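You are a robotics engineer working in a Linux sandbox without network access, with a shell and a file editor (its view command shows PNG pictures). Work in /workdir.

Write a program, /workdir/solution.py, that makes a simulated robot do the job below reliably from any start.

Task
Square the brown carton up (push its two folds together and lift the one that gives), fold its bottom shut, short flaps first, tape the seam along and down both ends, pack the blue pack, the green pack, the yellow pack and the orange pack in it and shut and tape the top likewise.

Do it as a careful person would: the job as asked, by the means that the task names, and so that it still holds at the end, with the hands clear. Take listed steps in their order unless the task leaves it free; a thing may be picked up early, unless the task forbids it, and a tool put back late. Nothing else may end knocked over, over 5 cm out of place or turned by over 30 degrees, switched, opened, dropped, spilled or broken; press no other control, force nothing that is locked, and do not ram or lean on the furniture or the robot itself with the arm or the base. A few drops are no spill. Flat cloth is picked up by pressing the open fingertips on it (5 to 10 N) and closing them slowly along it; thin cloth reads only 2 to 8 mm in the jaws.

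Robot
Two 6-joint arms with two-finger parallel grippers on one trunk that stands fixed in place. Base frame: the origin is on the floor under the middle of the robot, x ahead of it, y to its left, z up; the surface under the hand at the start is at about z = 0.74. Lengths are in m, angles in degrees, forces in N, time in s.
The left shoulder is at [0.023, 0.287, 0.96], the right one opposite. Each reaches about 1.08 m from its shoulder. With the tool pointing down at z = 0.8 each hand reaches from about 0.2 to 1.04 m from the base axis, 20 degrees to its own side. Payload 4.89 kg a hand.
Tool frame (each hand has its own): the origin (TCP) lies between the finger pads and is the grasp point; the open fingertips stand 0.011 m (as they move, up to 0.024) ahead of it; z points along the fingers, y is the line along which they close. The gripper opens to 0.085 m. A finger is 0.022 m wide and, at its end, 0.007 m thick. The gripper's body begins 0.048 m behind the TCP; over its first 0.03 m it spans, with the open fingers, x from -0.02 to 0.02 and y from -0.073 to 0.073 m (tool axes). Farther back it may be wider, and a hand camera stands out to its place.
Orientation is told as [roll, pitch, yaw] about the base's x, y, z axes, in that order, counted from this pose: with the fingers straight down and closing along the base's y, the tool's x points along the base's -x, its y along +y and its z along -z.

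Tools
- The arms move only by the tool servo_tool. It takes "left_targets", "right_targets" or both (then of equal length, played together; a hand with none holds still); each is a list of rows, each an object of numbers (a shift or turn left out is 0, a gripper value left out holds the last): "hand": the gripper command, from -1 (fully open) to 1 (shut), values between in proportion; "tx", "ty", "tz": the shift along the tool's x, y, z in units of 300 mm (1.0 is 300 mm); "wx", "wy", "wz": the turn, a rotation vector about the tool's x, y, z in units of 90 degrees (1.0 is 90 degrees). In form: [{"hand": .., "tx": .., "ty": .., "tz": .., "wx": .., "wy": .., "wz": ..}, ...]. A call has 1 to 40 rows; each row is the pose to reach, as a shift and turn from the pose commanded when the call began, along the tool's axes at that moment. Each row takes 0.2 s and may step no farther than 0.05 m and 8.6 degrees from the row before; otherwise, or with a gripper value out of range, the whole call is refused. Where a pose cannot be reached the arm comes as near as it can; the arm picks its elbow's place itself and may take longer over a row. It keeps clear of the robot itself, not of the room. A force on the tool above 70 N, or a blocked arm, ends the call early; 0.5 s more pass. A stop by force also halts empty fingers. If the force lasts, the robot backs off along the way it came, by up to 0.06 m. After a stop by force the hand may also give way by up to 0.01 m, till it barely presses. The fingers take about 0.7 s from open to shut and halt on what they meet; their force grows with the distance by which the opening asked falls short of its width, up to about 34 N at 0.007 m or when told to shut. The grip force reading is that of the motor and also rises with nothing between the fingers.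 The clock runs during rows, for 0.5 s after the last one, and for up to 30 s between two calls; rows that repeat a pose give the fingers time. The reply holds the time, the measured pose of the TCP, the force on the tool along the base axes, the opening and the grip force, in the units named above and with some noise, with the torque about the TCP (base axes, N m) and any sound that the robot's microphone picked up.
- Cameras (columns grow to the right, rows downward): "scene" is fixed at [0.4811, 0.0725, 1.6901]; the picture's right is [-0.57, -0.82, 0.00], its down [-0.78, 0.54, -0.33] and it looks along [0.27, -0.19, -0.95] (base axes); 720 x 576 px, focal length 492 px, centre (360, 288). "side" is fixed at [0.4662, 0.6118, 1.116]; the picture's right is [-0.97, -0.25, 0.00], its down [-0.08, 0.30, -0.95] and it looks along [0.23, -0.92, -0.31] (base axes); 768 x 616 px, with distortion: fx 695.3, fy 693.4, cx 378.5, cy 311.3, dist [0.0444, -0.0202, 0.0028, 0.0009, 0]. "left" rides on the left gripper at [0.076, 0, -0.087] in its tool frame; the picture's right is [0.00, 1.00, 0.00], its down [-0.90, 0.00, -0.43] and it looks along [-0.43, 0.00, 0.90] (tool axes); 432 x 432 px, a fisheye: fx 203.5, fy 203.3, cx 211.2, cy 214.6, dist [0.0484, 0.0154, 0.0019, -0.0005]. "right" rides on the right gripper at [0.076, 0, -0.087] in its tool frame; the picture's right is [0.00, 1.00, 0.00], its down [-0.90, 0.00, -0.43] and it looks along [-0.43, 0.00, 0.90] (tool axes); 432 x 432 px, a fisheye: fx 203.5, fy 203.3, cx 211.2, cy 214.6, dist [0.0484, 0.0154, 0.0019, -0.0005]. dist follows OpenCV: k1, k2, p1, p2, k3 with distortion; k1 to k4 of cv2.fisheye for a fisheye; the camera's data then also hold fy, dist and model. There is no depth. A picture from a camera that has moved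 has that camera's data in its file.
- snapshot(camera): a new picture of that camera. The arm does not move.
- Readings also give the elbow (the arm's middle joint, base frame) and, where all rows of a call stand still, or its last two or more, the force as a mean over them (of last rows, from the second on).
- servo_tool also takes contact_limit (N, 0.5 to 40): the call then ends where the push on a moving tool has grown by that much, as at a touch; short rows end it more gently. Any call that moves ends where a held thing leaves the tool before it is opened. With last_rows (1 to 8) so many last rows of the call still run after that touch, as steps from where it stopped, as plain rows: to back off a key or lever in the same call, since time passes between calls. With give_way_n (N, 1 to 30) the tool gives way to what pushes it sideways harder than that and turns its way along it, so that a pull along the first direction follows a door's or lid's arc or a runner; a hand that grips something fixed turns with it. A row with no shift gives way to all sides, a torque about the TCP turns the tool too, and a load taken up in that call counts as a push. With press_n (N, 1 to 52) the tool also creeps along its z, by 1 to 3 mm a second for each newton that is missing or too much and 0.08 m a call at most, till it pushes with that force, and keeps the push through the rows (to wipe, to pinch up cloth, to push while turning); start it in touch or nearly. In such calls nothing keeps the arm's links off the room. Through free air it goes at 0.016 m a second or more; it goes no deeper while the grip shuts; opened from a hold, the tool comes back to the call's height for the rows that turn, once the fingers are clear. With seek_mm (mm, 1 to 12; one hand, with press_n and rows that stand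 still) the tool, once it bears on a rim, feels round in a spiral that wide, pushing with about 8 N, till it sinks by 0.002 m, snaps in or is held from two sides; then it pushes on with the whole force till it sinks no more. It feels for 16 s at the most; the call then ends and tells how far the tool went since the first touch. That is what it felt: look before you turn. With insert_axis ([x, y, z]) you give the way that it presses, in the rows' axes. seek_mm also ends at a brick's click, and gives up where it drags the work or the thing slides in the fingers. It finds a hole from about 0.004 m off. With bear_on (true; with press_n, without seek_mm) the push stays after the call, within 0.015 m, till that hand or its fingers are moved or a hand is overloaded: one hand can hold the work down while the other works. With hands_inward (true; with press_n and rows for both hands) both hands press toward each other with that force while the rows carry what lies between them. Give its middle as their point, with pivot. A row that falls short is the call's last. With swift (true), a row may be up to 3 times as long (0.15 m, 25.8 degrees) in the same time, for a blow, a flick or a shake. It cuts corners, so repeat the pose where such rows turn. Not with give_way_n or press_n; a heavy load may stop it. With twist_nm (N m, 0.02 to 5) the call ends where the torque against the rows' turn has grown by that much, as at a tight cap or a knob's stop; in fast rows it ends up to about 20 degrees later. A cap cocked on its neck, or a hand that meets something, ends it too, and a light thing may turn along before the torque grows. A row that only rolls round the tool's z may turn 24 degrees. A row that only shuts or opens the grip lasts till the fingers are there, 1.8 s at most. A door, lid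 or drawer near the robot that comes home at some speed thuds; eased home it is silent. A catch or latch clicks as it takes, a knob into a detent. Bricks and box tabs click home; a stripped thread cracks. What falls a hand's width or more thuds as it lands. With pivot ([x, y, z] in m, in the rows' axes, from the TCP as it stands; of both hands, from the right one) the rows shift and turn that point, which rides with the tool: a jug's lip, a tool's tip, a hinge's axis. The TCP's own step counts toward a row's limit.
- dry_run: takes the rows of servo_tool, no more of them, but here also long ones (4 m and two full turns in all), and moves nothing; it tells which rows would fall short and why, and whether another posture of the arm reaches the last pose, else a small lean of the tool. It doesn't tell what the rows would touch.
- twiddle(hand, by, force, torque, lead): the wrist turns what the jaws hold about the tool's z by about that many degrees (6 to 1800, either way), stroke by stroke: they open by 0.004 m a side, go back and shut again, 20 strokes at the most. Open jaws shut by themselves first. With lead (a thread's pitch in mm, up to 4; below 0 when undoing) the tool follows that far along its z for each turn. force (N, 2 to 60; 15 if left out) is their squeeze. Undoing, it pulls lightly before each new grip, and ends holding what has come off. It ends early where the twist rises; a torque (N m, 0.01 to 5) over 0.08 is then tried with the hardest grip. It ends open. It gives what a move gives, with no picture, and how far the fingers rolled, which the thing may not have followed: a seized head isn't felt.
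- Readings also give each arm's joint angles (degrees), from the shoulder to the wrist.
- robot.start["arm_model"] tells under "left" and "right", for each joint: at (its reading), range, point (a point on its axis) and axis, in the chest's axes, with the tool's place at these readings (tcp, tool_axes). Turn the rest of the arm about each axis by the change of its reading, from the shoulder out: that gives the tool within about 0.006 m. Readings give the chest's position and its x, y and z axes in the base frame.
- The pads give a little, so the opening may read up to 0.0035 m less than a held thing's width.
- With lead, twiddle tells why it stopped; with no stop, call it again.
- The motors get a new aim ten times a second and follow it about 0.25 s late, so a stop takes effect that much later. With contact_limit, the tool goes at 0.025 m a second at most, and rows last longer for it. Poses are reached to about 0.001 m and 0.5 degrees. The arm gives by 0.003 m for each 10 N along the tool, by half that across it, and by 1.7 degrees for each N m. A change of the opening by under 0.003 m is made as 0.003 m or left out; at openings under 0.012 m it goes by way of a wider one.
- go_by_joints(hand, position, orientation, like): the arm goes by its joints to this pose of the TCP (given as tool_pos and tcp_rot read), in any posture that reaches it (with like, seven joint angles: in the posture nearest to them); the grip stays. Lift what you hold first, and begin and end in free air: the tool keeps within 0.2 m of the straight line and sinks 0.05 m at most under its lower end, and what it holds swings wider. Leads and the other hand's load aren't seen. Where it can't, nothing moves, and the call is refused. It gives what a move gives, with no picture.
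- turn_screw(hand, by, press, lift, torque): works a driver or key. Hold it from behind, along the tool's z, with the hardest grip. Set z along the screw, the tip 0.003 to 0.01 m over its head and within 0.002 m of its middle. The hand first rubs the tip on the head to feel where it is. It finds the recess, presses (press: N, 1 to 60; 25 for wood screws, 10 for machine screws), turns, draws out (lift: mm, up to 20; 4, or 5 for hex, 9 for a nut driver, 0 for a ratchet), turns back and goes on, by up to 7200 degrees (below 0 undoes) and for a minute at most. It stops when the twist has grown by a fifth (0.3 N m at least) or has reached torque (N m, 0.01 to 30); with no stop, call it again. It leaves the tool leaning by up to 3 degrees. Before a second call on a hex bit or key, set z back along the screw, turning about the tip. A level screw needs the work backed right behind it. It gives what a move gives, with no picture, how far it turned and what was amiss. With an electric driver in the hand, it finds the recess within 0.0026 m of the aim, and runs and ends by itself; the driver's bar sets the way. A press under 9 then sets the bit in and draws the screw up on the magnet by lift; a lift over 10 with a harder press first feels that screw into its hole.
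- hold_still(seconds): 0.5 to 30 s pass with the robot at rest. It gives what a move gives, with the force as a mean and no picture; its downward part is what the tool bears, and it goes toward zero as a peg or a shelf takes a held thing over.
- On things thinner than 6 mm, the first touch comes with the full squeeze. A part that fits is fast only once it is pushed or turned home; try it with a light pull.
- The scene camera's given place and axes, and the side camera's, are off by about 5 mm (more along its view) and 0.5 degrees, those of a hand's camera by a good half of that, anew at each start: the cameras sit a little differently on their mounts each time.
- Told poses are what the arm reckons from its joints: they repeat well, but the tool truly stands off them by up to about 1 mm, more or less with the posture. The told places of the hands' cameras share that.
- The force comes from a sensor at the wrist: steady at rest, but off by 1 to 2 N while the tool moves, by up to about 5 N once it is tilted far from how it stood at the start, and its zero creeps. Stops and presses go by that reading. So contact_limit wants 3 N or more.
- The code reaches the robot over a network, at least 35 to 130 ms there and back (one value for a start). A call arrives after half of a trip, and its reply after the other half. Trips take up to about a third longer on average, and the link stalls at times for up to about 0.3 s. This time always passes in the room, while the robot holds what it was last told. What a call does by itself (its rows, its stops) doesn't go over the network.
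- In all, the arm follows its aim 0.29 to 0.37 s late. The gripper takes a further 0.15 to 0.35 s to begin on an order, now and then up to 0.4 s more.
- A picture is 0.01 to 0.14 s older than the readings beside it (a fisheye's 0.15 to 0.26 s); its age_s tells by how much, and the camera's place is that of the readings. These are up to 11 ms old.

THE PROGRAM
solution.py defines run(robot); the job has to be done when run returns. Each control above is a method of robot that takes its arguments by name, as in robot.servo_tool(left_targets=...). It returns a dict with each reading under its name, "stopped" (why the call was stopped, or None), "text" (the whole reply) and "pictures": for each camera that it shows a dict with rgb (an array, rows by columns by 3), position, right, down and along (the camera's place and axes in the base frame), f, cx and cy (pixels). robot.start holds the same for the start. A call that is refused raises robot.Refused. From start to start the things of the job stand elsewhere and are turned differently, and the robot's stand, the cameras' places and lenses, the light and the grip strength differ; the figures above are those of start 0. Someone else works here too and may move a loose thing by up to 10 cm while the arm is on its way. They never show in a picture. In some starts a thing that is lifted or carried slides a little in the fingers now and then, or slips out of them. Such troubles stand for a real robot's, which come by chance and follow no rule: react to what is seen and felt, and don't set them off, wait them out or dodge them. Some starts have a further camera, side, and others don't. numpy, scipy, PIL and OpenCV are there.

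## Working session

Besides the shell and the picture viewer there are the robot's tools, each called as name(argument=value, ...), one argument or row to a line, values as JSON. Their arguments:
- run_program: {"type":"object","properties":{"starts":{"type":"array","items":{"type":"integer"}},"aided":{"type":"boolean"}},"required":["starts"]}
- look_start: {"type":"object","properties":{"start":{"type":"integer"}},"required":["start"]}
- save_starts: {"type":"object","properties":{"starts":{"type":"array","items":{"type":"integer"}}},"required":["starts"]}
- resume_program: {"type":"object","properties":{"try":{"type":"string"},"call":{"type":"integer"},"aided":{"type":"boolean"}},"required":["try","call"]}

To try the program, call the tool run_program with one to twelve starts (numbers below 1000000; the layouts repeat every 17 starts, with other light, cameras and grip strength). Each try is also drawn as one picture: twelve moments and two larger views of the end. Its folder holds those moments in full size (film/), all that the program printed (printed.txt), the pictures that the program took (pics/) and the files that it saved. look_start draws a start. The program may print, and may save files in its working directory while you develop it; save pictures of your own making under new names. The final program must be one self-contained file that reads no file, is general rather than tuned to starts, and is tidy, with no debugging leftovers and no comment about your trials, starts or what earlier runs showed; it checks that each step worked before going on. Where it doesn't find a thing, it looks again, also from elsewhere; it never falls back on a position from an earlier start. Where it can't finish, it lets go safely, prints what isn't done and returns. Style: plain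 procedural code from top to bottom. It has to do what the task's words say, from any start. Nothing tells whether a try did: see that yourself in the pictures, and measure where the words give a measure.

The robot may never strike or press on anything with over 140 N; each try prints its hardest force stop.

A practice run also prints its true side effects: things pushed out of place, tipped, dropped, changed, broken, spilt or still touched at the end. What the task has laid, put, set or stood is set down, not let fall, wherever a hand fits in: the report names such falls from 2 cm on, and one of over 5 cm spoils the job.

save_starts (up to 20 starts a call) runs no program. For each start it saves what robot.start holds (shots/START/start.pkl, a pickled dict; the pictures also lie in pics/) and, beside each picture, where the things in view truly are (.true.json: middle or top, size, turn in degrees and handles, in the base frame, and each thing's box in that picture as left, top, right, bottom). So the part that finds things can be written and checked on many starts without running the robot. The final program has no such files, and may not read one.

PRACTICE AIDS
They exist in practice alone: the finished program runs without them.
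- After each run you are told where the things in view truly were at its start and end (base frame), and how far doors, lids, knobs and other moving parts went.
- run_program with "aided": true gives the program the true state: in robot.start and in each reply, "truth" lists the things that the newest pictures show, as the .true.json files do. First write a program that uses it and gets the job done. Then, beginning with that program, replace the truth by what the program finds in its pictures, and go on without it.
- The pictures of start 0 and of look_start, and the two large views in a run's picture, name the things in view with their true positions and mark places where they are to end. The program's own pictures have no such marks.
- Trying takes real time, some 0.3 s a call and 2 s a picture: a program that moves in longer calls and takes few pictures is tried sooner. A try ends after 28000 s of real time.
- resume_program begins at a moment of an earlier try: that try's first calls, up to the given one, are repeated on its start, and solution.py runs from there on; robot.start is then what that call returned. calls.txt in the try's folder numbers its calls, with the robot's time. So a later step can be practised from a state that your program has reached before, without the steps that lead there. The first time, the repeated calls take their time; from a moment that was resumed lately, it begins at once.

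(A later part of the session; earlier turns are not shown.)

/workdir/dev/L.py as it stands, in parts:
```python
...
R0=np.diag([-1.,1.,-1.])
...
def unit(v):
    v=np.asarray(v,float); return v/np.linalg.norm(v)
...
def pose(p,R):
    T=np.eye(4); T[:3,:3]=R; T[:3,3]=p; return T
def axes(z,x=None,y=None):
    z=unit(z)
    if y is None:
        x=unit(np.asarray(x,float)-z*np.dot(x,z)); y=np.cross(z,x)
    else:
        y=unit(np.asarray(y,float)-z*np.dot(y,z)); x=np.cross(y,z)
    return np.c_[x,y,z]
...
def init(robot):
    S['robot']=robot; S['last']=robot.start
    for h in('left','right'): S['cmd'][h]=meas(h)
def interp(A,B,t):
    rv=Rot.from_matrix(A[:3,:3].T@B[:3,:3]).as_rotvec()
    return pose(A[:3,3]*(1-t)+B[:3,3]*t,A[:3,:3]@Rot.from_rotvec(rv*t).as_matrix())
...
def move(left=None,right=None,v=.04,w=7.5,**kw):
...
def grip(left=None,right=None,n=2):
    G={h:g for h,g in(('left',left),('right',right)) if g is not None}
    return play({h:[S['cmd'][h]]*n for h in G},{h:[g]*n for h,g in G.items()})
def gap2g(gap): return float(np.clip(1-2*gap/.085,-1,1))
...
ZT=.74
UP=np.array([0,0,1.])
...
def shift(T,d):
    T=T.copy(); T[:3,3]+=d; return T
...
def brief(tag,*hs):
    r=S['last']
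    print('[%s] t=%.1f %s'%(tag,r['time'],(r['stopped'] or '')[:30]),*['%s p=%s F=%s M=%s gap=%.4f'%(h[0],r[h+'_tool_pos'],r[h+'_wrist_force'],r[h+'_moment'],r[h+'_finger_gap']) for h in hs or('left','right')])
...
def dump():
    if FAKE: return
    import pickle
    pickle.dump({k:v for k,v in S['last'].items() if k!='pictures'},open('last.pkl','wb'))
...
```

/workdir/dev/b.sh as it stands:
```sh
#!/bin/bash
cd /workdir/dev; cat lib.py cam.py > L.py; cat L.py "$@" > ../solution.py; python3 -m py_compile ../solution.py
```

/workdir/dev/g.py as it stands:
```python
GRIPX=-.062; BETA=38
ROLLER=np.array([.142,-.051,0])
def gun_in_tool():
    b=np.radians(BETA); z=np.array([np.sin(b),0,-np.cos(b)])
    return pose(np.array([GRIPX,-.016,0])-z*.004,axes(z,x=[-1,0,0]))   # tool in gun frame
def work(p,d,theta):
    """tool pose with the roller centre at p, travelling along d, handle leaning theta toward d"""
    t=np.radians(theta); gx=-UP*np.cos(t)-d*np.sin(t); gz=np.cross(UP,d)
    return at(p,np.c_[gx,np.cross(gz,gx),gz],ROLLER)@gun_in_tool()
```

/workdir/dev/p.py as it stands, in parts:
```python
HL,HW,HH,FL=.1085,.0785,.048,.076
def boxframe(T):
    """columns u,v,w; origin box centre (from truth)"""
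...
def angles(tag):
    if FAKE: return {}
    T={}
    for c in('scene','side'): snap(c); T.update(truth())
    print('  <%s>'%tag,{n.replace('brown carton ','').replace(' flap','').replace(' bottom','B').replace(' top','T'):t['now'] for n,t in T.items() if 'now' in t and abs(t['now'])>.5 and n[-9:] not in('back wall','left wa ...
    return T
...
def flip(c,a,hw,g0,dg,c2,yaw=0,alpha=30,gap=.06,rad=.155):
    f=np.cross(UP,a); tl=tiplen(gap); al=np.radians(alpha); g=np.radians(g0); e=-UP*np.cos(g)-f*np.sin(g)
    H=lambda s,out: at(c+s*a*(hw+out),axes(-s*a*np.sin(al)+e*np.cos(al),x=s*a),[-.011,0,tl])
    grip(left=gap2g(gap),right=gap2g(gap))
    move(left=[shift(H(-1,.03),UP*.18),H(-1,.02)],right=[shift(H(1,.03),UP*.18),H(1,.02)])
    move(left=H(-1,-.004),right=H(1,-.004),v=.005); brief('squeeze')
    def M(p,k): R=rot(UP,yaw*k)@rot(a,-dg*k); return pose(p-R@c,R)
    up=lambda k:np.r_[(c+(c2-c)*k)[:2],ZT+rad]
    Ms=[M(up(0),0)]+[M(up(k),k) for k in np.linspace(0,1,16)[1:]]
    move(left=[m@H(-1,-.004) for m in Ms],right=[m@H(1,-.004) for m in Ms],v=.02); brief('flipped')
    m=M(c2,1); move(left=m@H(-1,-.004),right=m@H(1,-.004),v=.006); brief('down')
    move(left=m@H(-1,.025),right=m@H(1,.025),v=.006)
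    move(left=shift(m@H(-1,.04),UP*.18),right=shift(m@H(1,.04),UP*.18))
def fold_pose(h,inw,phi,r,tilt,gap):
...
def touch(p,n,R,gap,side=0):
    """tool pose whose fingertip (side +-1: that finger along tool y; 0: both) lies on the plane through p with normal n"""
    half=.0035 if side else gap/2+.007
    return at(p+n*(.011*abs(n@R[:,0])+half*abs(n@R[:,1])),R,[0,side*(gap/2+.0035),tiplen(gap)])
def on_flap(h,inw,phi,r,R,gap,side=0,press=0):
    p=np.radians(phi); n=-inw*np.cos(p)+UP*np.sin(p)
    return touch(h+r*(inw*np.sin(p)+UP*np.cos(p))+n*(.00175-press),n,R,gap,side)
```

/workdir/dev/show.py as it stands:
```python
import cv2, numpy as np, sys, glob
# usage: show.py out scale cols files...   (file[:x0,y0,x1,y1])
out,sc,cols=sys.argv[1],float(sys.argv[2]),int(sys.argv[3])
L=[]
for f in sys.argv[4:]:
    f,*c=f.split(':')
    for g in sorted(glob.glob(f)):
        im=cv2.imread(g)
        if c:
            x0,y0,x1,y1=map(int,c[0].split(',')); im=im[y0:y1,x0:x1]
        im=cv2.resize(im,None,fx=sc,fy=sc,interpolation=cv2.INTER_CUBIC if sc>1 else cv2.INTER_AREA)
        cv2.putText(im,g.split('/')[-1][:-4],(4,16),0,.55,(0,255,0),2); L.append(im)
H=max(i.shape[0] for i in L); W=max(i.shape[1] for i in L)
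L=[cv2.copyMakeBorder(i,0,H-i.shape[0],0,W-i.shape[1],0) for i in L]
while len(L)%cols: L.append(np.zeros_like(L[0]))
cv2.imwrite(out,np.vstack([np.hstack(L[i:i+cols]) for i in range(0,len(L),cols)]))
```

resume_program(
  try="010_start3",
  call=49,
  aided=true,
)

```text
start 3: the program ran to its end; ended at 125 s after 40 calls; force stops 0; side effects: none; picture: runs/014_start3/film.png
truly, at the start (base frame, m): brown carton middle [0.714, -0.076, 0.742], turned -88.0 degrees; blue pack middle [0.682, 0.174, 0.757], turned -83.0 degrees; brown carton inside top [0.672, -0.077, 0.818], turned -88.0 degrees; green pack middle [0.806, 0.1, 0.755], turned 136.0 degrees; yellow pack middle [0.885, 0.236, 0.753], turned -180.0 degrees; orange pack middle [0.774, 0.201, 0.754], turned 86.0 degrees; brown carton back bottom flap middle [0.633, -0.229, 0.751], turned to 0.0 degrees (shut 90.0, open 0.0); brown carton right bottom flap middle [0.638, -0.259, 0.744], turned to -0.0 degrees (shut 90.0, open 0.0); brown carton back wall middle [0.72, -0.226, 0.751], turned to 178.0 degrees (shut 90.0, open 0.0); brown carton right wall middle [0.721, -0.256, 0.744], turned to 2.0 degrees (shut 90.0, open 0.0); brown carton front bottom flap middle [0.628, -0.079, 0.742], turned to 0.0 degrees (shut 90.0, open 0.0); brown carton left bottom flap middle [0.631, -0.049, 0.748], turned to 0.0 degrees (shut 90.0, open 0.0); brown carton back top flap middle [0.806, -0.222, 0.751], turned to 0.0 degrees (shut 90.0, open 0.0); brown carton right top flap middle [0.803, -0.253, 0.744], turned to -0.0 degrees (shut 90.0, open 0.0); brown carton left wall middle [0.713, -0.046, 0.748], turned to 2.0 degrees (shut 90.0, open 0.0); brown carton front top flap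 middle [0.801, -0.073, 0.742], turned to 0.0 degrees (shut 90.0, open 0.0)
truly, at the end (base frame, m): brown carton middle [0.771, -0.261, 0.864], turned 10.0 degrees; blue pack middle [0.682, 0.174, 0.757], turned -83.0 degrees; brown carton inside top [0.758, -0.185, 0.906], turned 10.0 degrees; green pack middle [0.806, 0.1, 0.755], turned 136.0 degrees; yellow pack middle [0.885, 0.236, 0.753], turned -180.0 degrees; orange pack middle [0.774, 0.201, 0.754], turned 86.0 degrees; brown carton back bottom flap middle [0.749, -0.099, 0.948], turned to -15.1 degrees (shut 90.0, open 0.0); brown carton back wall middle [0.751, -0.109, 0.863], turned to 92.2 degrees (shut 90.0, open 0.0); brown carton left bottom flap middle [0.692, -0.198, 0.918], turned to 74.1 degrees (shut 90.0, open 0.0); brown carton back top flap middle [0.75, -0.103, 0.777], turned to -8.6 degrees (shut 90.0, open 0.0); brown carton left wall middle [0.656, -0.203, 0.864], turned to 87.8 degrees (shut 90.0, open 0.0); brown carton right bottom flap middle [0.83, -0.172, 0.917], turned to 76.8 degrees (shut 90.0, open 0.0); brown carton left top flap middle [0.655, -0.203, 0.781], turned to -0.7 degrees (shut 90.0, open 0.0); brown carton right wall middle [0.866, -0.167, 0.864], turned to 87.8 degrees (shut 90.0, open 0.0); brown carton front bottom flap middle [0.772, -0.262, 0.95], turned to -1.3 degrees (shut 90.0, open 0.0); brown carton right top flap middle [0.866, -0.167, 0.781], turned to 0.6 degrees (shut 90.0, open 0.0)
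truly, parts that move: brown carton back bottom flap turns from 90 (shut) to 0 (open) degrees: 0 at the start, -23.5 to 6.5 on the way, -15.1 at the end; brown carton right bottom flap turns from 90 (shut) to 0 (open) degrees: -0 at the start, -0 to 91.8 on the way, 76.8 at the end; brown carton back wall turns from 90 (shut) to 0 (open) degrees: 178 at the start, 89.8 to 178 on the way, 92.2 at the end; brown carton right wall turns from 90 (shut) to 0 (open) degrees: 2 at the start, 2 to 90.2 on the way, 87.8 at the end; brown carton front bottom flap turns from 90 (shut) to 0 (open) degrees: 0 at the start, -1.4 to 8.3 on the way, -1.3 at the end; brown carton left bottom flap turns from 90 (shut) to 0 (open) degrees: 0 at the start, 0 to 92.2 on the way, 74.1 at the end; brown carton back top flap turns from 90 (shut) to 0 (open) degrees: 0 at the start, -23.2 to 0.1 on the way, -8.6 at the end; brown carton right top flap turns from 90 (shut) to 0 (open) degrees: -0 at the start, -0.1 to 8.6 on the way, 0.6 at the end
88.3, 'backT': -1.1, 'frontT': 3.8}
  OFF left [0.027 1.224] [19.3, 34.4, 0.0, 82.9, 142.2, 70.1, -17.9]
[(75, 90)] t=95.3  l p=[0.7188, -0.0403, 0.9672] F=[4.1, 0.6, 55.5] M=[-0.46, 1.64, 0.06] gap=0.0000 r p=[0.7207, -0.1254, 0.9221] F=[-0.1, -1.9, 1.1] M=[0.02, 0.04, 0.1] gap=0.0852
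  <long> {'backB': 0.6, 'leftB': 88.4, 'rightB': 88.9, 'frontB': 8.2, 'right wall': 88.9, 'backT': -21.4, 'frontT': 1.5}
  OFF left [0.031 1.409] [19.0, 34.5, 0.0, 82.8, 141.8, 69.6, -18.4]
[pressed] t=96.5  l p=[0.7199, -0.0384, 0.967] F=[6.5, -3.0, 54.6] M=[0.11, 1.71, 0.23] gap=0.0000 r p=[0.7208, -0.1252, 0.9222] F=[-1.8, -1.7, 2.5] M=[-0.02, 0.03, 0.05] gap=0.0852
  <one> {'leftB': 74.5, 'frontB': 1.2, 'rightB': 76.7, 'right wall': 89.6, 'backT': -21.7, 'frontT': 1.8}
[(0, 15, 30)] t=107.1  l p=[0.7202, -0.038, 0.9667] F=[5.6, 0.1, 55.1] M=[0.16, 1.7, 0.09] gap=0.0000 r p=[0.7669, -0.1529, 0.9783] F=[-0.5, -1.5, 0.3] M=[-0.08, 0.06, -0.01] gap=0.0600
  <long> {'backB': -0.8, 'rightB': 76.7, 'leftB': 74.5, 'frontB': 1.2, 'right wall': 90.2, 'backT': -22.0, 'leftT': 0.8}
[(45, 60)] t=108.9  l p=[0.7222, -0.0348, 0.9665] F=[10.9, 8.3, 54.1] M=[-0.04, 1.72, 0.01] gap=0.0000 r p=[0.779, -0.1428, 0.9632] F=[-6.4, -8.1, 9.4] M=[0.4, -0.2, 0.01] gap=0.0597
  <long> {'backB': -2.0, 'rightB': 76.7, 'leftB': 74.4, 'right wall': 87.1, 'frontB': -0.7, 'backT': -22.1}
  OFF right [0.026 4.931] [9.2, 40.3, 0.0, 62.7, 103.9, 83.3, -126.6]
[(75, 90)] t=110.7  l p=[0.725, -0.0304, 0.9659] F=[22.2, 17.1, 50.8] M=[-0.18, 1.87, -0.25] gap=0.0000 r p=[0.783, -0.1378, 0.9593] F=[-18.3, -12.2, 44.4] M=[1.67, -1.56, 0.19] gap=0.0624
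  <long> {'backB': -6.2, 'rightB': 76.7, 'right wall': 87.1, 'leftB': 74.4, 'frontB': -0.8, 'backT': -22.2}
  OFF right [0.029 5.647] [9.1, 40.0, 0.0, 63.5, 105.0, 82.9, -126.9]
[pressed] t=111.8  l p=[0.725, -0.0305, 0.9659] F=[22.4, 17.2, 50.6] M=[-0.21, 1.85, -0.31] gap=0.0000 r p=[0.7833, -0.1379, 0.9584] F=[-17.8, -11.4, 49.5] M=[1.89, -1.67, 0.24] gap=0.0633
[hold] t=118.2  l p=[0.6785, -0.0332, 0.9298] F=[-0.1, -0.7, 0.5] M=[0.15, 0.02, 0.1] gap=0.0705 r p=[0.7844, -0.1371, 0.9294] F=[0.9, 0.9, 0.4] M=[-0.07, 0.07, 0.02] gap=0.0600
[hold] t=124.3  l p=[0.6785, -0.0332, 0.93] F=[-0.1, -0.5, 0.6] M=[0.14, 0.04, 0.06] gap=0.0705
  <hold> {'backB': -15.1, 'leftB': 74.1, 'backT': -8.6, 'rightB': 76.8, 'leftT': -0.7, 'right wall': 87.8, 'frontB': -1.3, 'rightT': 0.6}
  box [ 0.7612 -0.185   0.8637] u [0.9875 0.1576 0.0014] v [ 0.0018 -0.0029 -1.    ] res 0.0023 11
```

```bash
cd /workdir; head -c 2200 runs/014_start3/printed.txt; ls runs/014_start3/pics | head -30; python3 dev/show.py dev/v.png 0.8 2 'runs/014_start3/pics/00[0-7]_side.png'
```

```text
[short] t=89.6  l p=[0.7774, 0.0194, 0.9814] F=[-0.6, -0.5, 0.3] M=[0.12, -0.06, 0.09] gap=0.0000 r p=[0.7225, -0.1243, 0.9214] F=[-0.1, 0.3, 2.4] M=[-0.07, 0.06, 0.03] gap=0.0852
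  <short> {'rightB': 91.6, 'leftB': 91.8, 'right wall': 89.4, 'frontT': 0.6}
[(0, 15, 30)] t=91.8  l p=[0.7447, -0.0127, 0.986] F=[1.0, 1.8, 1.2] M=[0.08, 0.06, 0.02] gap=0.0000 r p=[0.7221, -0.1246, 0.9211] F=[-0.3, -0.3, 1.9] M=[-0.1, 0.08, 0.01] gap=0.0852
  <long> {'backB': 4.7, 'leftB': 92.2, 'rightB': 91.8, 'right wall': 87.4, 'frontT': 2.9}
[(45, 60)] t=93.5  l p=[0.7279, -0.0298, 0.9718] F=[3.1, 1.0, 7.2] M=[0.05, 0.11, 0.12] gap=0.0000 r p=[0.7221, -0.1246, 0.921] F=[0.2, 0.1, 1.8] M=[-0.14, 0.1, 0.01] gap=0.0852
  <long> {'backB': 6.5, 'leftB': 92.2, 'rightB': 91.8, 'right wall': 88.3, 'backT': -1.1, 'frontT': 3.8}
  OFF left [0.027 1.224] [19.3, 34.4, 0.0, 82.9, 142.2, 70.1, -17.9]
[(75, 90)] t=95.3  l p=[0.7188, -0.0403, 0.9672] F=[4.1, 0.6, 55.5] M=[-0.46, 1.64, 0.06] gap=0.0000 r p=[0.7207, -0.1254, 0.9221] F=[-0.1, -1.9, 1.1] M=[0.02, 0.04, 0.1] gap=0.0852
  <long> {'backB': 0.6, 'leftB': 88.4, 'rightB': 88.9, 'frontB': 8.2, 'right wall': 88.9, 'backT': -21.4, 'frontT': 1.5}
  OFF left [0.031 1.409] [19.0, 34.5, 0.0, 82.8, 141.8, 69.6, -18.4]
[pressed] t=96.5  l p=[0.7199, -0.0384, 0.967] F=[6.5, -3.0, 54.6] M=[0.11, 1.71, 0.23] gap=0.0000 r p=[0.7208, -0.1252, 0.9222] F=[-1.8, -1.7, 2.5] M=[-0.02, 0.03, 0.05] gap=0.0852
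  <one> {'leftB': 74.5, 'frontB': 1.2, 'rightB': 76.7, 'right wall': 89.6, 'backT': -21.7, 'frontT': 1.8}
[(0, 15, 30)] t=107.1  l p=[0.7202, -0.038, 0.9667] F=[5.6, 0.1, 55.1] M=[0.16, 1.7, 0.09] gap=0.0000 r p=[0.7669, -0.1529, 0.9783] F=[-0.5, -1.5, 0.3] M=[-0.08, 0.06, -0.01] gap=0.0600
  <long> {'backB': -0.8, 'rightB': 76.7, 'leftB': 74.5, 'frontB': 1.2, 'right wall': 90.2, 'backT': -22.0, 'leftT': 0.8}
[(45, 60)] t=108.9  l p=[0.7222, -0.0348, 0.9665] F=[10.9, 8.3, 54.1] M=[-0.04, 1.72, 0.01] gap=0.0000 r p=[0.779, -0.1428, 0.9632] F=[-6.4, -8.1, 9.4] M=[0.4, -0.2, 0.01] gap=0.0597
  <long> {'backB': -2.0, 'rightB': 76.7, 'leftB': 74.4, 'right wall': 87.1, 'frontB': -0.7, 'backT': -22.1}
  OFF right [0.026 4.931] [9.2, 40.3, 0.0, 62.7, 103.9, 83.3073_scene.json
073_scene.png
074_side.json
074_side.png
076_scene.json
076_scene.png
077_side.json
077_side.png
079_scene.json
079_scene.png
080_side.json
080_side.png
082_scene.json
082_scene.png
083_side.json
083_side.png
086_scene.json
086_scene.png
087_side.json
087_side.png
092_scene.json
092_scene.png
093_side.json
093_side.png
095_scene.json
095_scene.png
096_side.json
096_side.png
098_scene.json
098_scene.pngTraceback (most recent call last):
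  File "/workdir/dev/show.py", line 13, in <module>
    H=max(i.shape[0] for i in L); W=max(i.shape[1] for i in L)
ValueError: max() iterable argument is empty
```

View /workdir/dev/v.png

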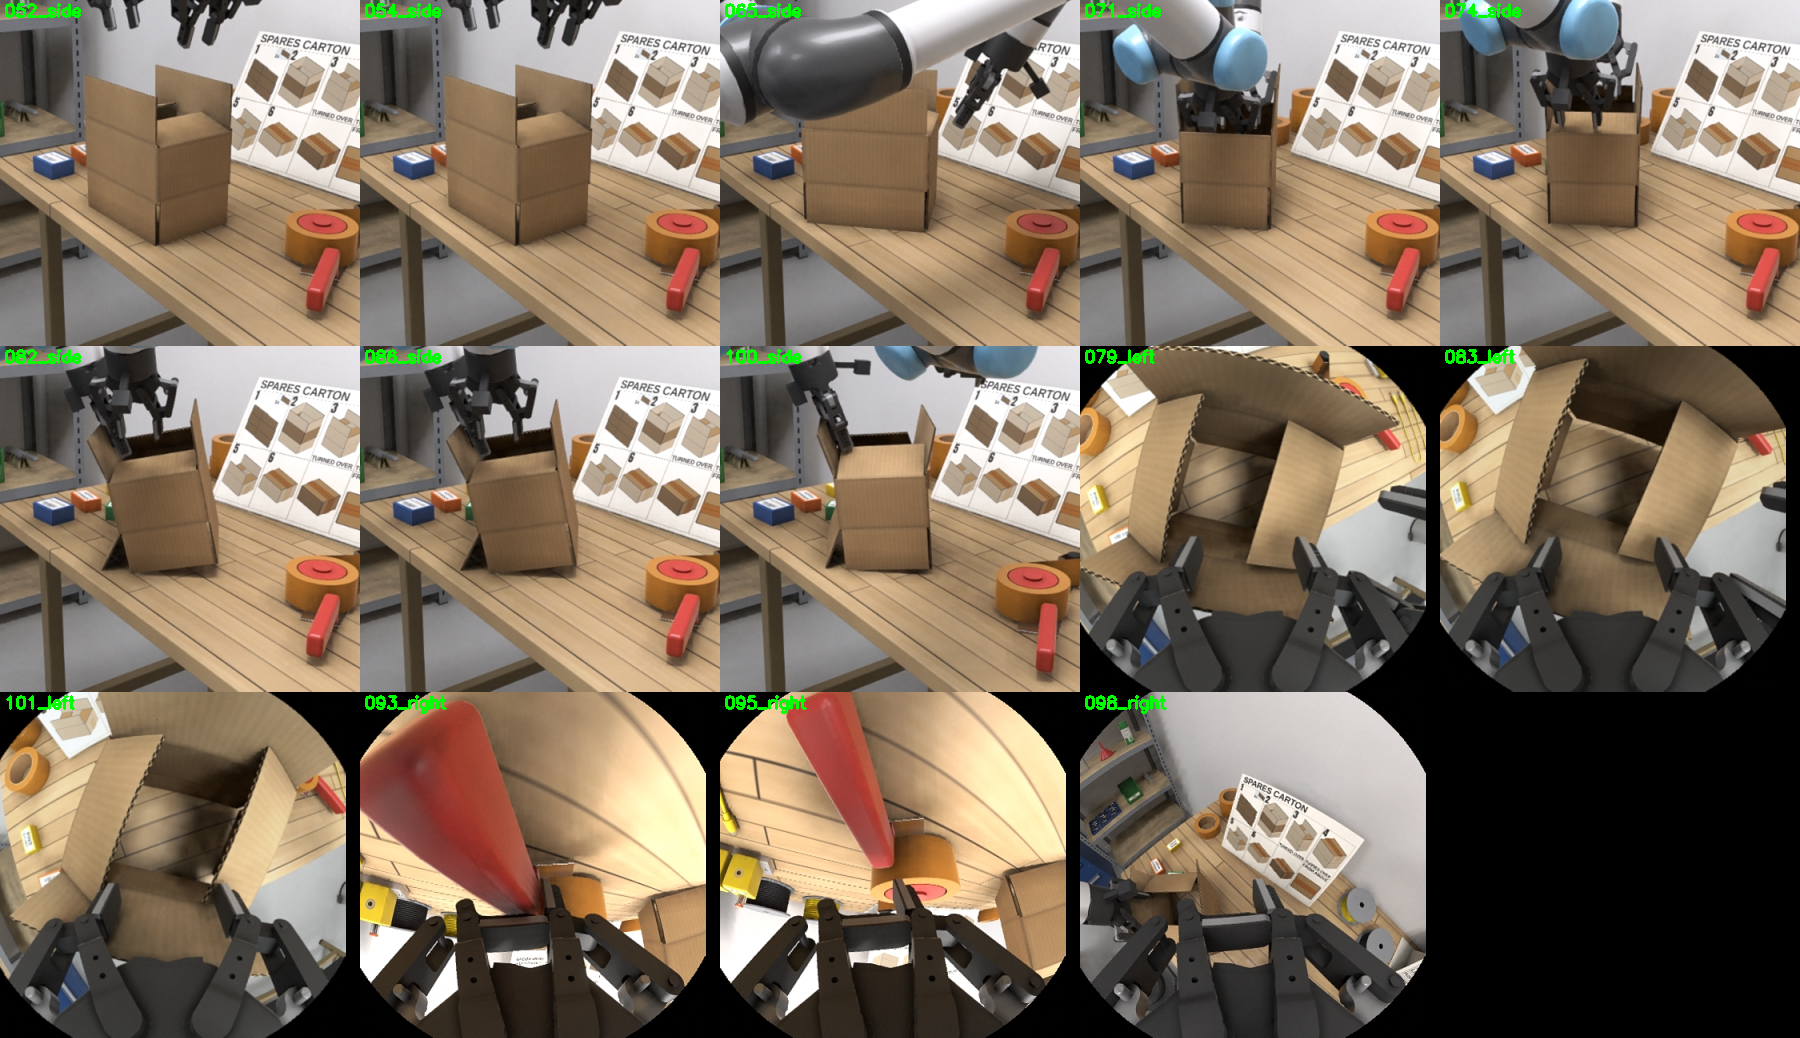

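```bash
cd /workdir; python3 dev/show.py dev/v.png 0.9 4 'runs/014_start3/pics/0[78]*_side.png:100,50,600,500' 'runs/014_start3/pics/07[369]_scene.png:100,50,600,500'
```

```text
(no output)
```

View /workdir/dev/v.png

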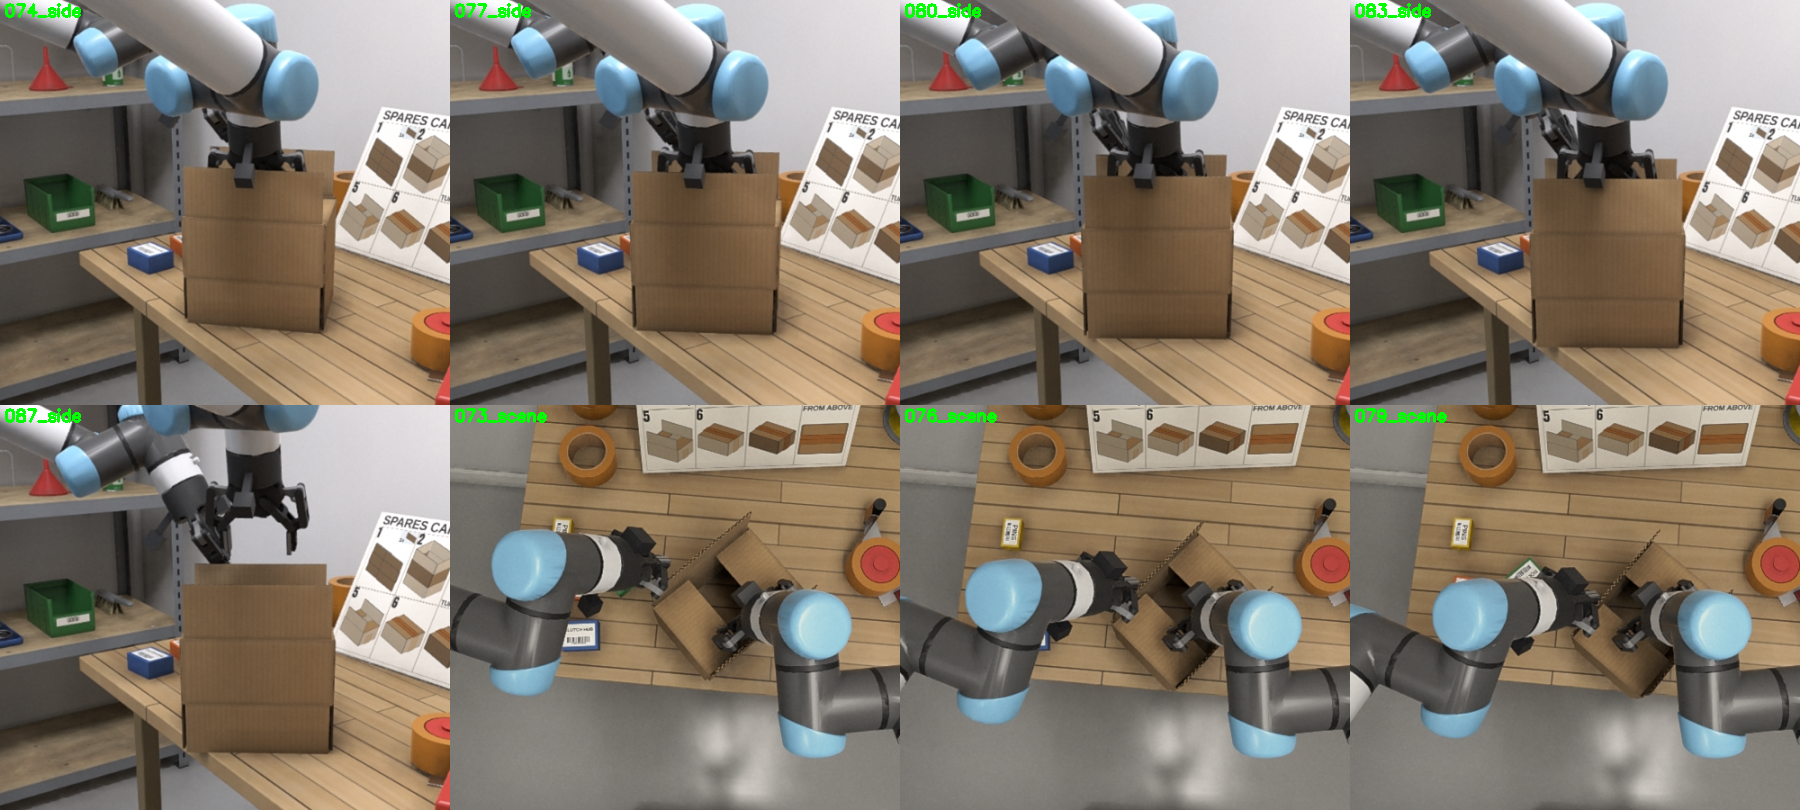

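```bash
cd /workdir; cat runs/009_start3/printed.txt | cut -c1-330 | tail -22; grep -E "long|rel|hold" runs/010_start3/printed.txt | cut -c1-260
```

```text
[open] t=14.2  l p=[0.7116, -0.0144, 0.7638] F=[-0.1, 6.4, -1.0] M=[-0.19, 0.03, -0.02] gap=0.0504 r p=[0.7204, -0.2514, 0.9113] F=[1.5, -2.7, 5.4] M=[-0.36, 0.11, -0.02] gap=0.0504
  <open> {'right wall': 89.7}
[over] t=21.8  r p=[0.7185, -0.1201, 0.8628] F=[-2.1, -24.2, 59.4] M=[-0.81, 0.64, 0.21] gap=0.0519
  <over> {'right wall': 135.1}
  STOP stopped in row 4 (right hand): the held thing left the tool; the comma
  <free> {'right wall': 83.8}
  box [ 0.7177 -0.1186  0.8181] u [ 0.0314 -0.9992 -0.0249] v [ 0.9995  0.0315 -0.0016] res 0.0077 10
[squeeze] t=35.0  l p=[0.7042, 0.007, 0.8227] F=[-2.2, 10.0, 0.9] M=[0.33, -0.01, 0.34] gap=0.0609 r p=[0.7104, -0.2466, 0.8226] F=[1.5, -10.9, -0.6] M=[-0.08, 0.01, 0.04] gap=0.0609
[flipped] t=39.6  l p=[0.7407, 0.0065, 0.9058] F=[-1.6, 10.9, 0.1] M=[0.12, -0.13, -0.01] gap=0.0609 r p=[0.7473, -0.2472, 0.9055] F=[0.7, -10.5, -0.6] M=[-0.07, 0.04, 0.08] gap=0.0609
[down] t=41.6  l p=[0.741, 0.0068, 0.8753] F=[-1.9, 11.4, 1.4] M=[0.17, -0.37, 0.09] gap=0.0609 r p=[0.7474, -0.2467, 0.8755] F=[1.4, -9.3, 2.0] M=[-0.02, 0.07, 0.14] gap=0.0609
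  <stood> {'right wall': 89.6}
  box [ 0.7388 -0.12    0.864 ] u [ 0.0321 -0.9995 -0.    ] v [-0.0005 -0.     -1.    ] res 0.0008 10
[90] t=52.6  l p=[0.7372, -0.0579, 0.9377] F=[-0.9, 3.0, 4.1] M=[0.1, -0.04, 0.07] gap=0.0405 r p=[0.7406, -0.1836, 0.9369] F=[0.1, -3.5, 4.1] M=[0.01, 0.09, 0.02] gap=0.0408
  <90> {'rightB': 86.4, 'leftB': 85.3, 'right wall': 89.6}
  <rel> {'leftB': 43.1, 'rightB': 43.4, 'right wall': 89.6}
[145] t=60.0  l p=[0.7364, -0.0468, 0.8959] F=[-0.2, -1.4, 3.5] M=[0.06, -0.07, 0.08] gap=0.0405 r p=[0.7403, -0.1934, 0.8948] F=[1.5, 1.6, 3.8] M=[0.01, 0.17, 0.04] gap=0.0405
  <145> {'rightB': 144.7, 'leftB': 140.6, 'right wall': 89.4}
  <rel> {'leftB': 74.5, 'rightB': 76.8, 'right wall': 89.2, 'frontT': 0.6}
  <free> {'leftB': 74.5, 'rightB': 76.8, 'right wall': 89.2, 'frontT': 0.6}
  box [ 0.738  -0.1192  0.864 ] u [ 0.0427 -0.9991 -0.0007] v [-0.0003  0.0006 -1.    ] res 0.0011 11
[long] t=88.3  l p=[0.7732, -0.0787, 0.9077] F=[-1.2, 0.5, 1.8] M=[-0.01, -0.17, 0.03] gap=0.0504 r p=[0.7078, -0.1238, 0.8965] F=[2.4, -0.1, 4.3] M=[0.0, 0.15, 0.11] gap=0.0507
  <long> {'rightB': 139.5, 'right wall': 87.8, 'leftB': 75.4, 'backB': -2.8, 'frontB': -3.2, 'frontT': 1.2}
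  <rel> {'leftB': 52.7, 'rightB': 78.7, 'backB': -1.4, 'right wall': 87.7, 'frontB': -1.4}
[hold] t=100.2 stopped in row 9 (left hand):  l p=[0.7006, -0.0583, 0.9486] F=[1.8, 2.7, 4.1] M=[0.53, -0.02, 0.18] gap=0.0729
  <hold> {'frontB': -12.5, 'rightB': 78.7, 'leftB': 58.3, 'right wall': 87.2, 'backB': -1.4, 'frontT': -36.5, 'rightT': 0.9, 'leftT': -1.4}
[hold] t=101.9  l p=[0.7002, -0.0582, 0.9495] F=[2.1, 3.6, 8.7] M=[0.49, 0.08, 0.22] gap=0.0756
  <hold> {'frontB': -13.6, 'rightB': 78.7, 'leftB': 58.3, 'right wall': 87.2, 'backB': -1.4, 'frontT': -36.2, 'rightT': 0.9, 'leftT': -1.4}
```

```bash
cd /workdir; sed -n 20,32p runs/009_start3/calls.txt
cat > dev/e11.py <<'E'
def run(robot):
    init(robot)
    c=np.array([ 0.7388,-0.12,0.864 ]); a=unit([.0321,-.9995,0])
    flip(c,a,HL,0,0,np.array([.745,-.10,ZT+.124]),yaw=42.5,rad=.13)
    c=np.array([ 0.7455,-0.1003,0.864 ]); a=unit([1,-1,0]); f=np.cross(UP,a); boxframe(angles('turned'))
    grip(left=1,right=-1)
    Rr=axes(-UP,x=-f); sd=np.sign(Rr[:,1]@a); w=-.03
    A=lambda phi: on_flap(c+a*.1068+f*w+UP*.0435,-a,phi,.06,Rr,.085,sd)
    Rl=axes(-UP+a*.8,x=-a)
    B=lambda phi: on_flap(c-a*.1068+f*w+UP*.0435,a,phi,np.interp(phi,[10,80],[.058,.028]),Rl,0)
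    move(right=[shift(A(-15),UP*.05),A(-15)],left=[shift(B(-15),UP*.05),B(-15)])
    move(right=[A(x) for x in(0,15,30,42,52,62)],left=[B(x) for x in(0,15,30,50,70,90)],v=.008); brief('mid'); angles('mid')
    move(right=[A(x) for x in(75,85,96)],left=[B(x) for x in(97,97,97)],v=.008); brief('short'); angles('short')
    Rl=axes(-UP+a*.6-f*.25,x=-a); P=lambda phi,pr=0: on_flap(c+f*.0768+UP*.048,-f,phi,np.interp(phi,[0,90],[.064,.054]),Rl,0,press=pr)
    b=shift(B(97),-a*.03+UP*.03); 
    move(left=[b,shift(b,UP*.09-a*.02),shift(P(-15),UP*.05+f*.02),P(-15)]); brief('held'); boxframe(angles('held'))
    for X in ((0,15,30),(45,60),(75,90)):
        move(left=[P(x) for x in X],v=.008,contact_limit=25); brief(X); angles('long')
    move(left=P(90,.004)); brief('pressed'); boxframe(angles('one'))
    gap=.06; Rq=axes(-UP-a*.4,x=a); sd=np.sign(Rq[:,1]@-f)
    Q=lambda phi,pr=0: on_flap(c+a*.045-f*.0768+UP*.048,f,phi,.062-.018*max(phi,0)/90,Rq,gap,sd,pr)
    move(right=[shift(A(96),UP*.02),shift(A(96),UP*.1-f*.02)],v=.02); brief('one'); angles('one'); grip(right=gap2g(gap))
    move(right=[shift(Q(-15),UP*.05),Q(-15)])
    for X in ((0,15,30),(45,60),(75,90)):
        move(right=[Q(x) for x in X],v=.008,contact_limit=25); brief(X); angles('long')
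    move(right=Q(90,.005)); brief('pressed')
    move(left=shift(P(90),UP*.03)); gap=.05; grip(left=gap2g(gap))
    H=lambda h: touch(c-a*.085+UP*(.05+h),UP,axes(-UP+a*.7,x=-a),gap)
    move(left=H(.02)); move(left=H(-.005),v=.005); brief('hold')
    move(right=[shift(Q(90),UP*.1),pose([.6,-.4,1.1],R0)]); brief('hold','left'); boxframe(angles('hold')); dump()
E
python3 - <<'E'
s=open('/workdir/dev/p.py').read()
s=s.replace("    move(left=shift(m@H(-1,.04),UP*.18),right=shift(m@H(1,.04),UP*.18))","    a2=m[:3,:3]@a; move(left=pose((m@H(-1,.04))[:3,3]+UP*.18,axes(-UP+a2*.5,x=-a2)),right=pose((m@H(1,.03))[:3,3]+UP*.18,axes(-UP,x=a2)))")
open('/workdir/dev/p.py','w').write(s)
E
dev/b.sh g.py p.py e11.py; cd dev; python3 fake.py "[20.3, 23.5, 0.0, 103.9, 155.0, 78.0, 22.0],[-0.7, 43.6, 0.0, 65.2, 92.7, 69.6, -90.7]" | grep -E '!!|end|Err'
```

```text
20 41.6 s servo_tool
21 43.3 s servo_tool
22 45.1 s servo_tool
23 45.2 s snapshot
24 45.3 s snapshot
25 47.1 s servo_tool
26 48.8 s servo_tool
27 52.6 s servo_tool
28 52.7 s snapshot
29 52.8 s snapshot
30 55.8 s servo_tool
31 55.9 s snapshot
32 56.0 s snapshot
   !! call 14 ['run:227'] ['ARMS 0.017 hand hand']
   !! call 15 ['run:227'] ['ARMS 0.010 hand hand']
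   !! call 16 ['run:228'] ['ARMS 0.010 hand hand']
   !! call 17 ['run:231'] ['ARMS 0.022 hand hand']
end 53.39999999999999 [21.9, 31.7, 0.0, 97.0, 161.5, 77.0, -19.2] [-12.2, 4.5, 0.0, 91.6, 96.1, 90.0, -12.2]
```

```bash
cd /workdir; sed -i 's/Rl=axes(-UP+a\*.6-f\*.25/Rl=axes(-UP+a*.6-f*.4/' dev/e11.py; dev/b.sh g.py p.py e11.py; cd dev; python3 fake.py "[20.3, 23.5, 0.0, 103.9, 155.0, 78.0, 22.0],[-0.7, 43.6, 0.0, 65.2, 92.7, 69.6, -90.7]" | grep -E '!!|end|Err'
```

```text
   !! call 15 ['run:227'] ['ARMS 0.019 hand hand']
   !! call 16 ['run:228'] ['ARMS 0.019 hand hand']
end 53.99999999999999 [21.9, 31.7, 0.0, 97.0, 161.5, 77.0, -19.2] [-12.2, 4.5, 0.0, 91.6, 96.1, 90.0, -12.2]
```

resume_program(
  try="009_start3",
  call=24,
  aided=true,
)

```text
start 3: the program ran to its end; ended at 112 s after 54 calls; force stops 0; side effects: none; picture: runs/015_start3/film.png
truly, at the start (base frame, m): brown carton middle [0.714, -0.076, 0.742], turned -88.0 degrees; blue pack middle [0.682, 0.174, 0.757], turned -83.0 degrees; brown carton inside top [0.672, -0.077, 0.818], turned -88.0 degrees; green pack middle [0.806, 0.1, 0.755], turned 136.0 degrees; yellow pack middle [0.885, 0.236, 0.753], turned -180.0 degrees; orange pack middle [0.774, 0.201, 0.754], turned 86.0 degrees; brown carton back bottom flap middle [0.633, -0.229, 0.751], turned to 0.0 degrees (shut 90.0, open 0.0); brown carton right bottom flap middle [0.638, -0.259, 0.744], turned to -0.0 degrees (shut 90.0, open 0.0); brown carton back wall middle [0.72, -0.226, 0.751], turned to 178.0 degrees (shut 90.0, open 0.0); brown carton right wall middle [0.721, -0.256, 0.744], turned to 2.0 degrees (shut 90.0, open 0.0); brown carton front bottom flap middle [0.628, -0.079,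 0.742], turned to 0.0 degrees (shut 90.0, open 0.0); brown carton left bottom flap middle [0.631, -0.049, 0.748], turned to 0.0 degrees (shut 90.0, open 0.0); brown carton back top flap middle [0.806, -0.222, 0.751], turned to 0.0 degrees (shut 90.0, open 0.0); brown carton right top flap middle [0.803, -0.253, 0.744], turned to -0.0 degrees (shut 90.0, open 0.0); brown carton left wall middle [0.713, -0.046, 0.748], turned to 2.0 degrees (shut 90.0, open 0.0); brown carton front top flap middle [0.801, -0.073, 0.742], turned to 0.0 degrees (shut 90.0, open 0.0)
truly, at the end (base frame, m): brown carton middle [0.738, -0.165, 0.864], turned -53.0 degrees; blue pack middle [0.682, 0.174, 0.757], turned -83.0 degrees; brown carton inside top [0.799, -0.119, 0.906], turned -53.0 degrees; green pack middle [0.806, 0.1, 0.755], turned 136.0 degrees; yellow pack middle [0.885, 0.236, 0.753], turned -180.0 degrees; orange pack middle [0.774, 0.201, 0.754], turned 86.0 degrees; brown carton left bottom flap middle [0.758, -0.066, 0.911], turned to 85.5 degrees (shut 90.0, open 0.0); brown carton left wall middle [0.735, -0.035, 0.864], turned to 88.7 degrees (shut 90.0, open 0.0); brown carton front bottom flap middle [0.738, -0.165, 0.95], turned to 0.1 degrees (shut 90.0, open 0.0); brown carton left top flap middle [0.735, -0.035, 0.782], turned to -0.0 degrees (shut 90.0, open 0.0); brown carton back bottom flap middle [0.84, -0.092, 0.938], turned to 47.2 degrees (shut 90.0, open 0.0); brown carton back wall middle [0.862, -0.075, 0.864], turned to 91.3 degrees (shut 90.0, open 0.0); brown carton front top flap middle [0.738, -0.165, 0.778], turned to 0.1 degrees (shut 90.0, open 0.0); brown carton right bottom flap middle [0.842, -0.174, 0.91], turned to 87.8 degrees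 (shut 90.0, open 0.0); brown carton back top flap middle [0.862, -0.075, 0.778], turned to 1.1 degrees (shut 90.0, open 0.0); brown carton right wall middle [0.865, -0.205, 0.864], turned to 88.7 degrees (shut 90.0, open 0.0)
truly, parts that move: brown carton back bottom flap turns from 90 (shut) to 0 (open) degrees: 0 at the start, 0 to 89 on the way, 47.2 at the end; brown carton right bottom flap turns from 90 (shut) to 0 (open) degrees: -0 at the start, -0 to 94.2 on the way, 87.8 at the end; brown carton back wall turns from 90 (shut) to 0 (open) degrees: 178 at the start, 44.9 to 178 on the way, 91.3 at the end; brown carton right wall turns from 90 (shut) to 0 (open) degrees: 2 at the start, 2 to 135.1 on the way, 88.7 at the end; brown carton front bottom flap turns from 90 (shut) to 0 (open) degrees: 0 at the start, -6 to 10.6 on the way, 0.1 at the end; brown carton left bottom flap turns from 90 (shut) to 0 (open) degrees: 0 at the start, 0 to 93.7 on the way, 85.5 at the end; brown carton back top flap turns from 90 (shut) to 0 (open) degrees: 0 at the start, -0.4 to 7.8 on the way, 1.1 at the end; brown carton right top flap turns from 90 (shut) to 0 (open) degrees: -0 at the start, -0 to -0 on the way, -0 at the end
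[-1.9, 2.2, 6.3] M=[0.14, -0.03, 0.08] gap=0.0000 r p=[0.7248, -0.1225, 0.917] F=[0.9, -0.8, 3.1] M=[-0.05, 0.04, -0.03] gap=0.0855
  <long> {'backB': 81.7, 'rightB': 93.3, 'leftB': 93.0, 'right wall': 89.6, 'frontT': 5.5}
[pressed] t=83.4  l p=[0.7593, -0.0707, 0.9406] F=[-3.1, 1.9, 6.5] M=[0.13, 0.01, 0.09] gap=0.0000 r p=[0.7249, -0.1224, 0.917] F=[1.7, -0.1, 3.1] M=[-0.06, 0.06, 0.01] gap=0.0855
  <one> {'backB': 87.0, 'rightB': 93.3, 'leftB': 93.1, 'right wall': 89.6, 'frontT': 5.4}
  box [ 0.74   -0.1049  0.8641] u [ 0.7012 -0.713  -0.0014] v [-0.0003  0.0016 -1.    ] res 0.0007 11
[one] t=86.4  l p=[0.7599, -0.071, 0.9403] F=[-1.0, 0.4, 5.9] M=[0.19, -0.08, 0.13] gap=0.0000 r p=[0.7755, -0.2019, 1.0141] F=[0.3, 0.4, -0.8] M=[-0.1, 0.05, 0.01] gap=0.0852
  <one> {'backB': 87.3, 'leftB': 89.5, 'rightB': 89.5, 'right wall': 90.1, 'frontT': 3.8}
[(0, 15, 30)] t=94.6  l p=[0.7603, -0.0707, 0.9393] F=[1.3, 0.2, 3.9] M=[0.13, -0.1, 0.1] gap=0.0000 r p=[0.7668, -0.1536, 0.9834] F=[-1.3, -3.8, 3.1] M=[-0.07, 0.25, 0.01] gap=0.0612
  <long> {'backB': 89.0, 'frontB': 10.6, 'leftB': 89.6, 'rightB': 89.7, 'right wall': 87.6, 'backT': 7.8, 'frontT': -1.0}
[(45, 60)] t=96.7  l p=[0.7599, -0.0703, 0.9385] F=[0.2, 0.9, 3.6] M=[0.18, -0.1, 0.07] gap=0.0000 r p=[0.7791, -0.1405, 0.9622] F=[-0.2, -2.9, 2.0] M=[-0.09, 0.29, 0.12] gap=0.0612
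  <long> {'backB': 87.1, 'frontB': 5.4, 'leftB': 89.4, 'rightB': 89.6, 'right wall': 87.4, 'backT': 4.5, 'frontT': -1.3}
[(75, 90)] t=98.8  l p=[0.7594, -0.0707, 0.9377] F=[-0.2, -0.9, 2.0] M=[0.14, -0.07, 0.08] gap=0.0000 r p=[0.784, -0.1366, 0.945] F=[1.2, -0.7, 19.2] M=[-0.57, 0.04, -0.06] gap=0.0612
  <long> {'backB': 68.4, 'frontB': 3.4, 'rightB': 89.1, 'leftB': 87.3, 'right wall': 87.5, 'frontT': -1.3, 'backT': 1.9}
  OFF right [0.014 1.414] [6.4, 48.6, 0.0, 48.3, 83.7, 74.3, -130.4]
[pressed] t=99.9  l p=[0.7592, -0.0706, 0.9379] F=[-0.1, -0.6, 2.1] M=[0.17, -0.04, 0.06] gap=0.0000 r p=[0.7842, -0.1372, 0.9439] F=[2.0, -0.8, 26.3] M=[-0.85, 0.0, -0.01] gap=0.0615
[hold] t=106.9  l p=[0.6767, -0.0326, 0.9346] F=[-2.6, -2.3, 4.3] M=[0.37, -0.13, 0.15] gap=0.0495 r p=[0.784, -0.1373, 0.9415] F=[1.7, 0.7, 21.2] M=[-0.77, -0.03, 0.02] gap=0.0621
[hold] t=112.0  l p=[0.6779, -0.0325, 0.9321] F=[-0.4, -0.9, 0.2] M=[0.16, -0.02, 0.09] gap=0.0501
  <hold> {'leftB': 85.5, 'backB': 47.2, 'rightB': 87.8, 'backT': 1.1, 'right wall': 88.7}
  box [ 0.7999 -0.12    0.8641] u [ 0.5997 -0.8002  0.0007] v [-0.0004 -0.0012 -1.    ] res 0.0012 11
```

```bash
cd /workdir; head -c 3300 runs/015_start3/printed.txt | cut -c1-250; ls runs/015_start3/pics/*side.png | wc -l;  python3 dev/show.py dev/v.png 0.7 5 'runs/015_start3/pics/*_side.png:150,100,600,500'
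```

```text
[squeeze] t=50.6  l p=[0.736, 0.0072, 0.8755] F=[-1.5, 11.3, 0.1] M=[0.08, -0.03, 0.0] gap=0.0603 r p=[0.7431, -0.2468, 0.8748] F=[1.5, -11.9, -0.2] M=[0.01, 0.13, 0.03] gap=0.0603
[flipped] t=54.6  l p=[0.657, -0.0095, 0.8802] F=[-8.2, 7.9, -0.3] M=[0.19, 0.14, 0.03] gap=0.0609 r p=[0.8341, -0.1917, 0.8824] F=[9.1, -8.1, -0.2] M=[-0.1, 0.01, -0.01] gap=0.0609
[down] t=55.6  l p=[0.6573, -0.0101, 0.8753] F=[-8.7, 8.0, 2.4] M=[0.12, 0.06, 0.03] gap=0.0609 r p=[0.8346, -0.1919, 0.8766] F=[10.1, -9.8, 0.9] M=[-0.04, 0.01, -0.05] gap=0.0609
  <turned> {'right wall': 89.9}
  box [ 0.7453 -0.1     0.864 ] u [ 0.7035 -0.7107 -0.    ] v [-0.0001 -0.     -1.    ] res 0.0005 11
[mid] t=68.9  l p=[0.6591, -0.0566, 0.94] F=[0.1, -2.4, 9.8] M=[0.07, -0.13, 0.16] gap=0.0000 r p=[0.7313, -0.1284, 0.952] F=[1.8, -1.0, 2.3] M=[-0.16, -0.03, 0.0] gap=0.0852
  <mid> {'leftB': 78.0, 'rightB': 59.2, 'right wall': 89.7}
[short] t=71.1  l p=[0.6594, -0.0571, 0.9337] F=[0.5, -1.6, 3.5] M=[0.14, -0.02, 0.12] gap=0.0000 r p=[0.7248, -0.1226, 0.9174] F=[1.8, -1.6, 4.6] M=[-0.11, -0.01, 0.02] gap=0.0855
  <short> {'leftB': 92.7, 'rightB': 92.6, 'right wall': 89.7}
[held] t=74.9  l p=[0.8153, -0.0142, 0.9911] F=[-0.7, -0.5, 0.6] M=[0.14, -0.06, 0.1] gap=0.0000 r p=[0.7248, -0.1225, 0.917] F=[0.7, -0.1, 4.8] M=[-0.03, 0.08, 0.0] gap=0.0855
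  <held> {'rightB': 93.4, 'leftB': 93.0, 'right wall': 89.7}
  box [ 0.7442 -0.1     0.864 ] u [ 0.7026 -0.7116 -0.0003] v [ 0.0003  0.0007 -1.    ] res 0.0008 11
[(0, 15, 30)] t=77.8  l p=[0.7837, -0.0467, 0.9919] F=[3.2, 2.4, 4.5] M=[0.1, -0.08, 0.09] gap=0.0000 r p=[0.724, -0.1229, 0.9165] F=[-1.4, -2.0, 3.9] M=[-0.03, 0.08, 0.01] gap=0.0852
  <long> {'backB': 18.5, 'rightB': 93.6, 'leftB': 93.4, 'right wall': 89.7, 'frontT': 5.6}
[(45, 60)] t=80.1  l p=[0.7661, -0.0636, 0.972] F=[1.5, 3.6, 8.9] M=[-0.06, 0.07, 0.02] gap=0.0000 r p=[0.7241, -0.1229, 0.916] F=[-1.1, -1.9, 2.2] M=[0.08, 0.01, 0.02] gap=0.0852
  <long> {'backB': 49.0, 'rightB': 94.2, 'leftB': 93.7, 'right wall': 89.7, 'frontT': 5.5}
[(75, 90)] t=82.2  l p=[0.7591, -0.0701, 0.9446] F=[-1.9, 2.2, 6.3] M=[0.14, -0.03, 0.08] gap=0.0000 r p=[0.7248, -0.1225, 0.917] F=[0.9, -0.8, 3.1] M=[-0.05, 0.04, -0.03] gap=0.0855
  <long> {'backB': 81.7, 'rightB': 93.3, 'leftB': 93.0, 'right wall': 89.6, 'frontT': 5.5}
[pressed] t=83.4  l p=[0.7593, -0.0707, 0.9406] F=[-3.1, 1.9, 6.5] M=[0.13, 0.01, 0.09] gap=0.0000 r p=[0.7249, -0.1224, 0.917] F=[1.7, -0.1, 3.1] M=[-0.06, 0.06, 0.01] gap=0.0855
  <one> {'backB': 87.0, 'rightB': 93.3, 'leftB': 93.1, 'right wall': 89.6, 'frontT': 5.4}
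  box [ 0.74   -0.1049  0.8641] u [ 0.7012 -0.713  -0.0014] v [-0.0003  0.0016 -1.    ] res 0.0007 11
[one] t=86.4  l p=[0.7599, -0.071, 0.9403] F=[-1.0, 0.4, 5.9] M=[0.19, -0.08, 0.13] gap=0.0000 r p=[0.7755, -0.2019, 1.0141] F=[0.3, 0.4, -0.8] M=[-0.1, 0.05, 0.01] gap=0.0852
  <one> {'backB': 87.3, 'leftB': 89.5, 'rightB': 89.5, 'right wall': 90.1, 'frontT': 3.8}
[(0, 15, 30)] t=94.6  l p=[0.7603, -0.0707, 0.9393] F=[1.3, 0.2, 3.9] M=[0.13, -0.1, 0.1] gap=0.0000 r p=[0.7668, -0.1536, 0.9834] F=[-1.3, -3.8, 3.1] M=[-0.07, 0.25, 0.01] gap=0.0612
  <long> {'backB': 89.0, 'frontB': 10.6, 'leftB': 89.6, 'rightB': 89.7, 'right wall': 87.6, 'backT': 7.8, 'frontT': -1.0}
[(45, 60)] t=96.7  l p=[0.7599, -0.0703, 
14
```

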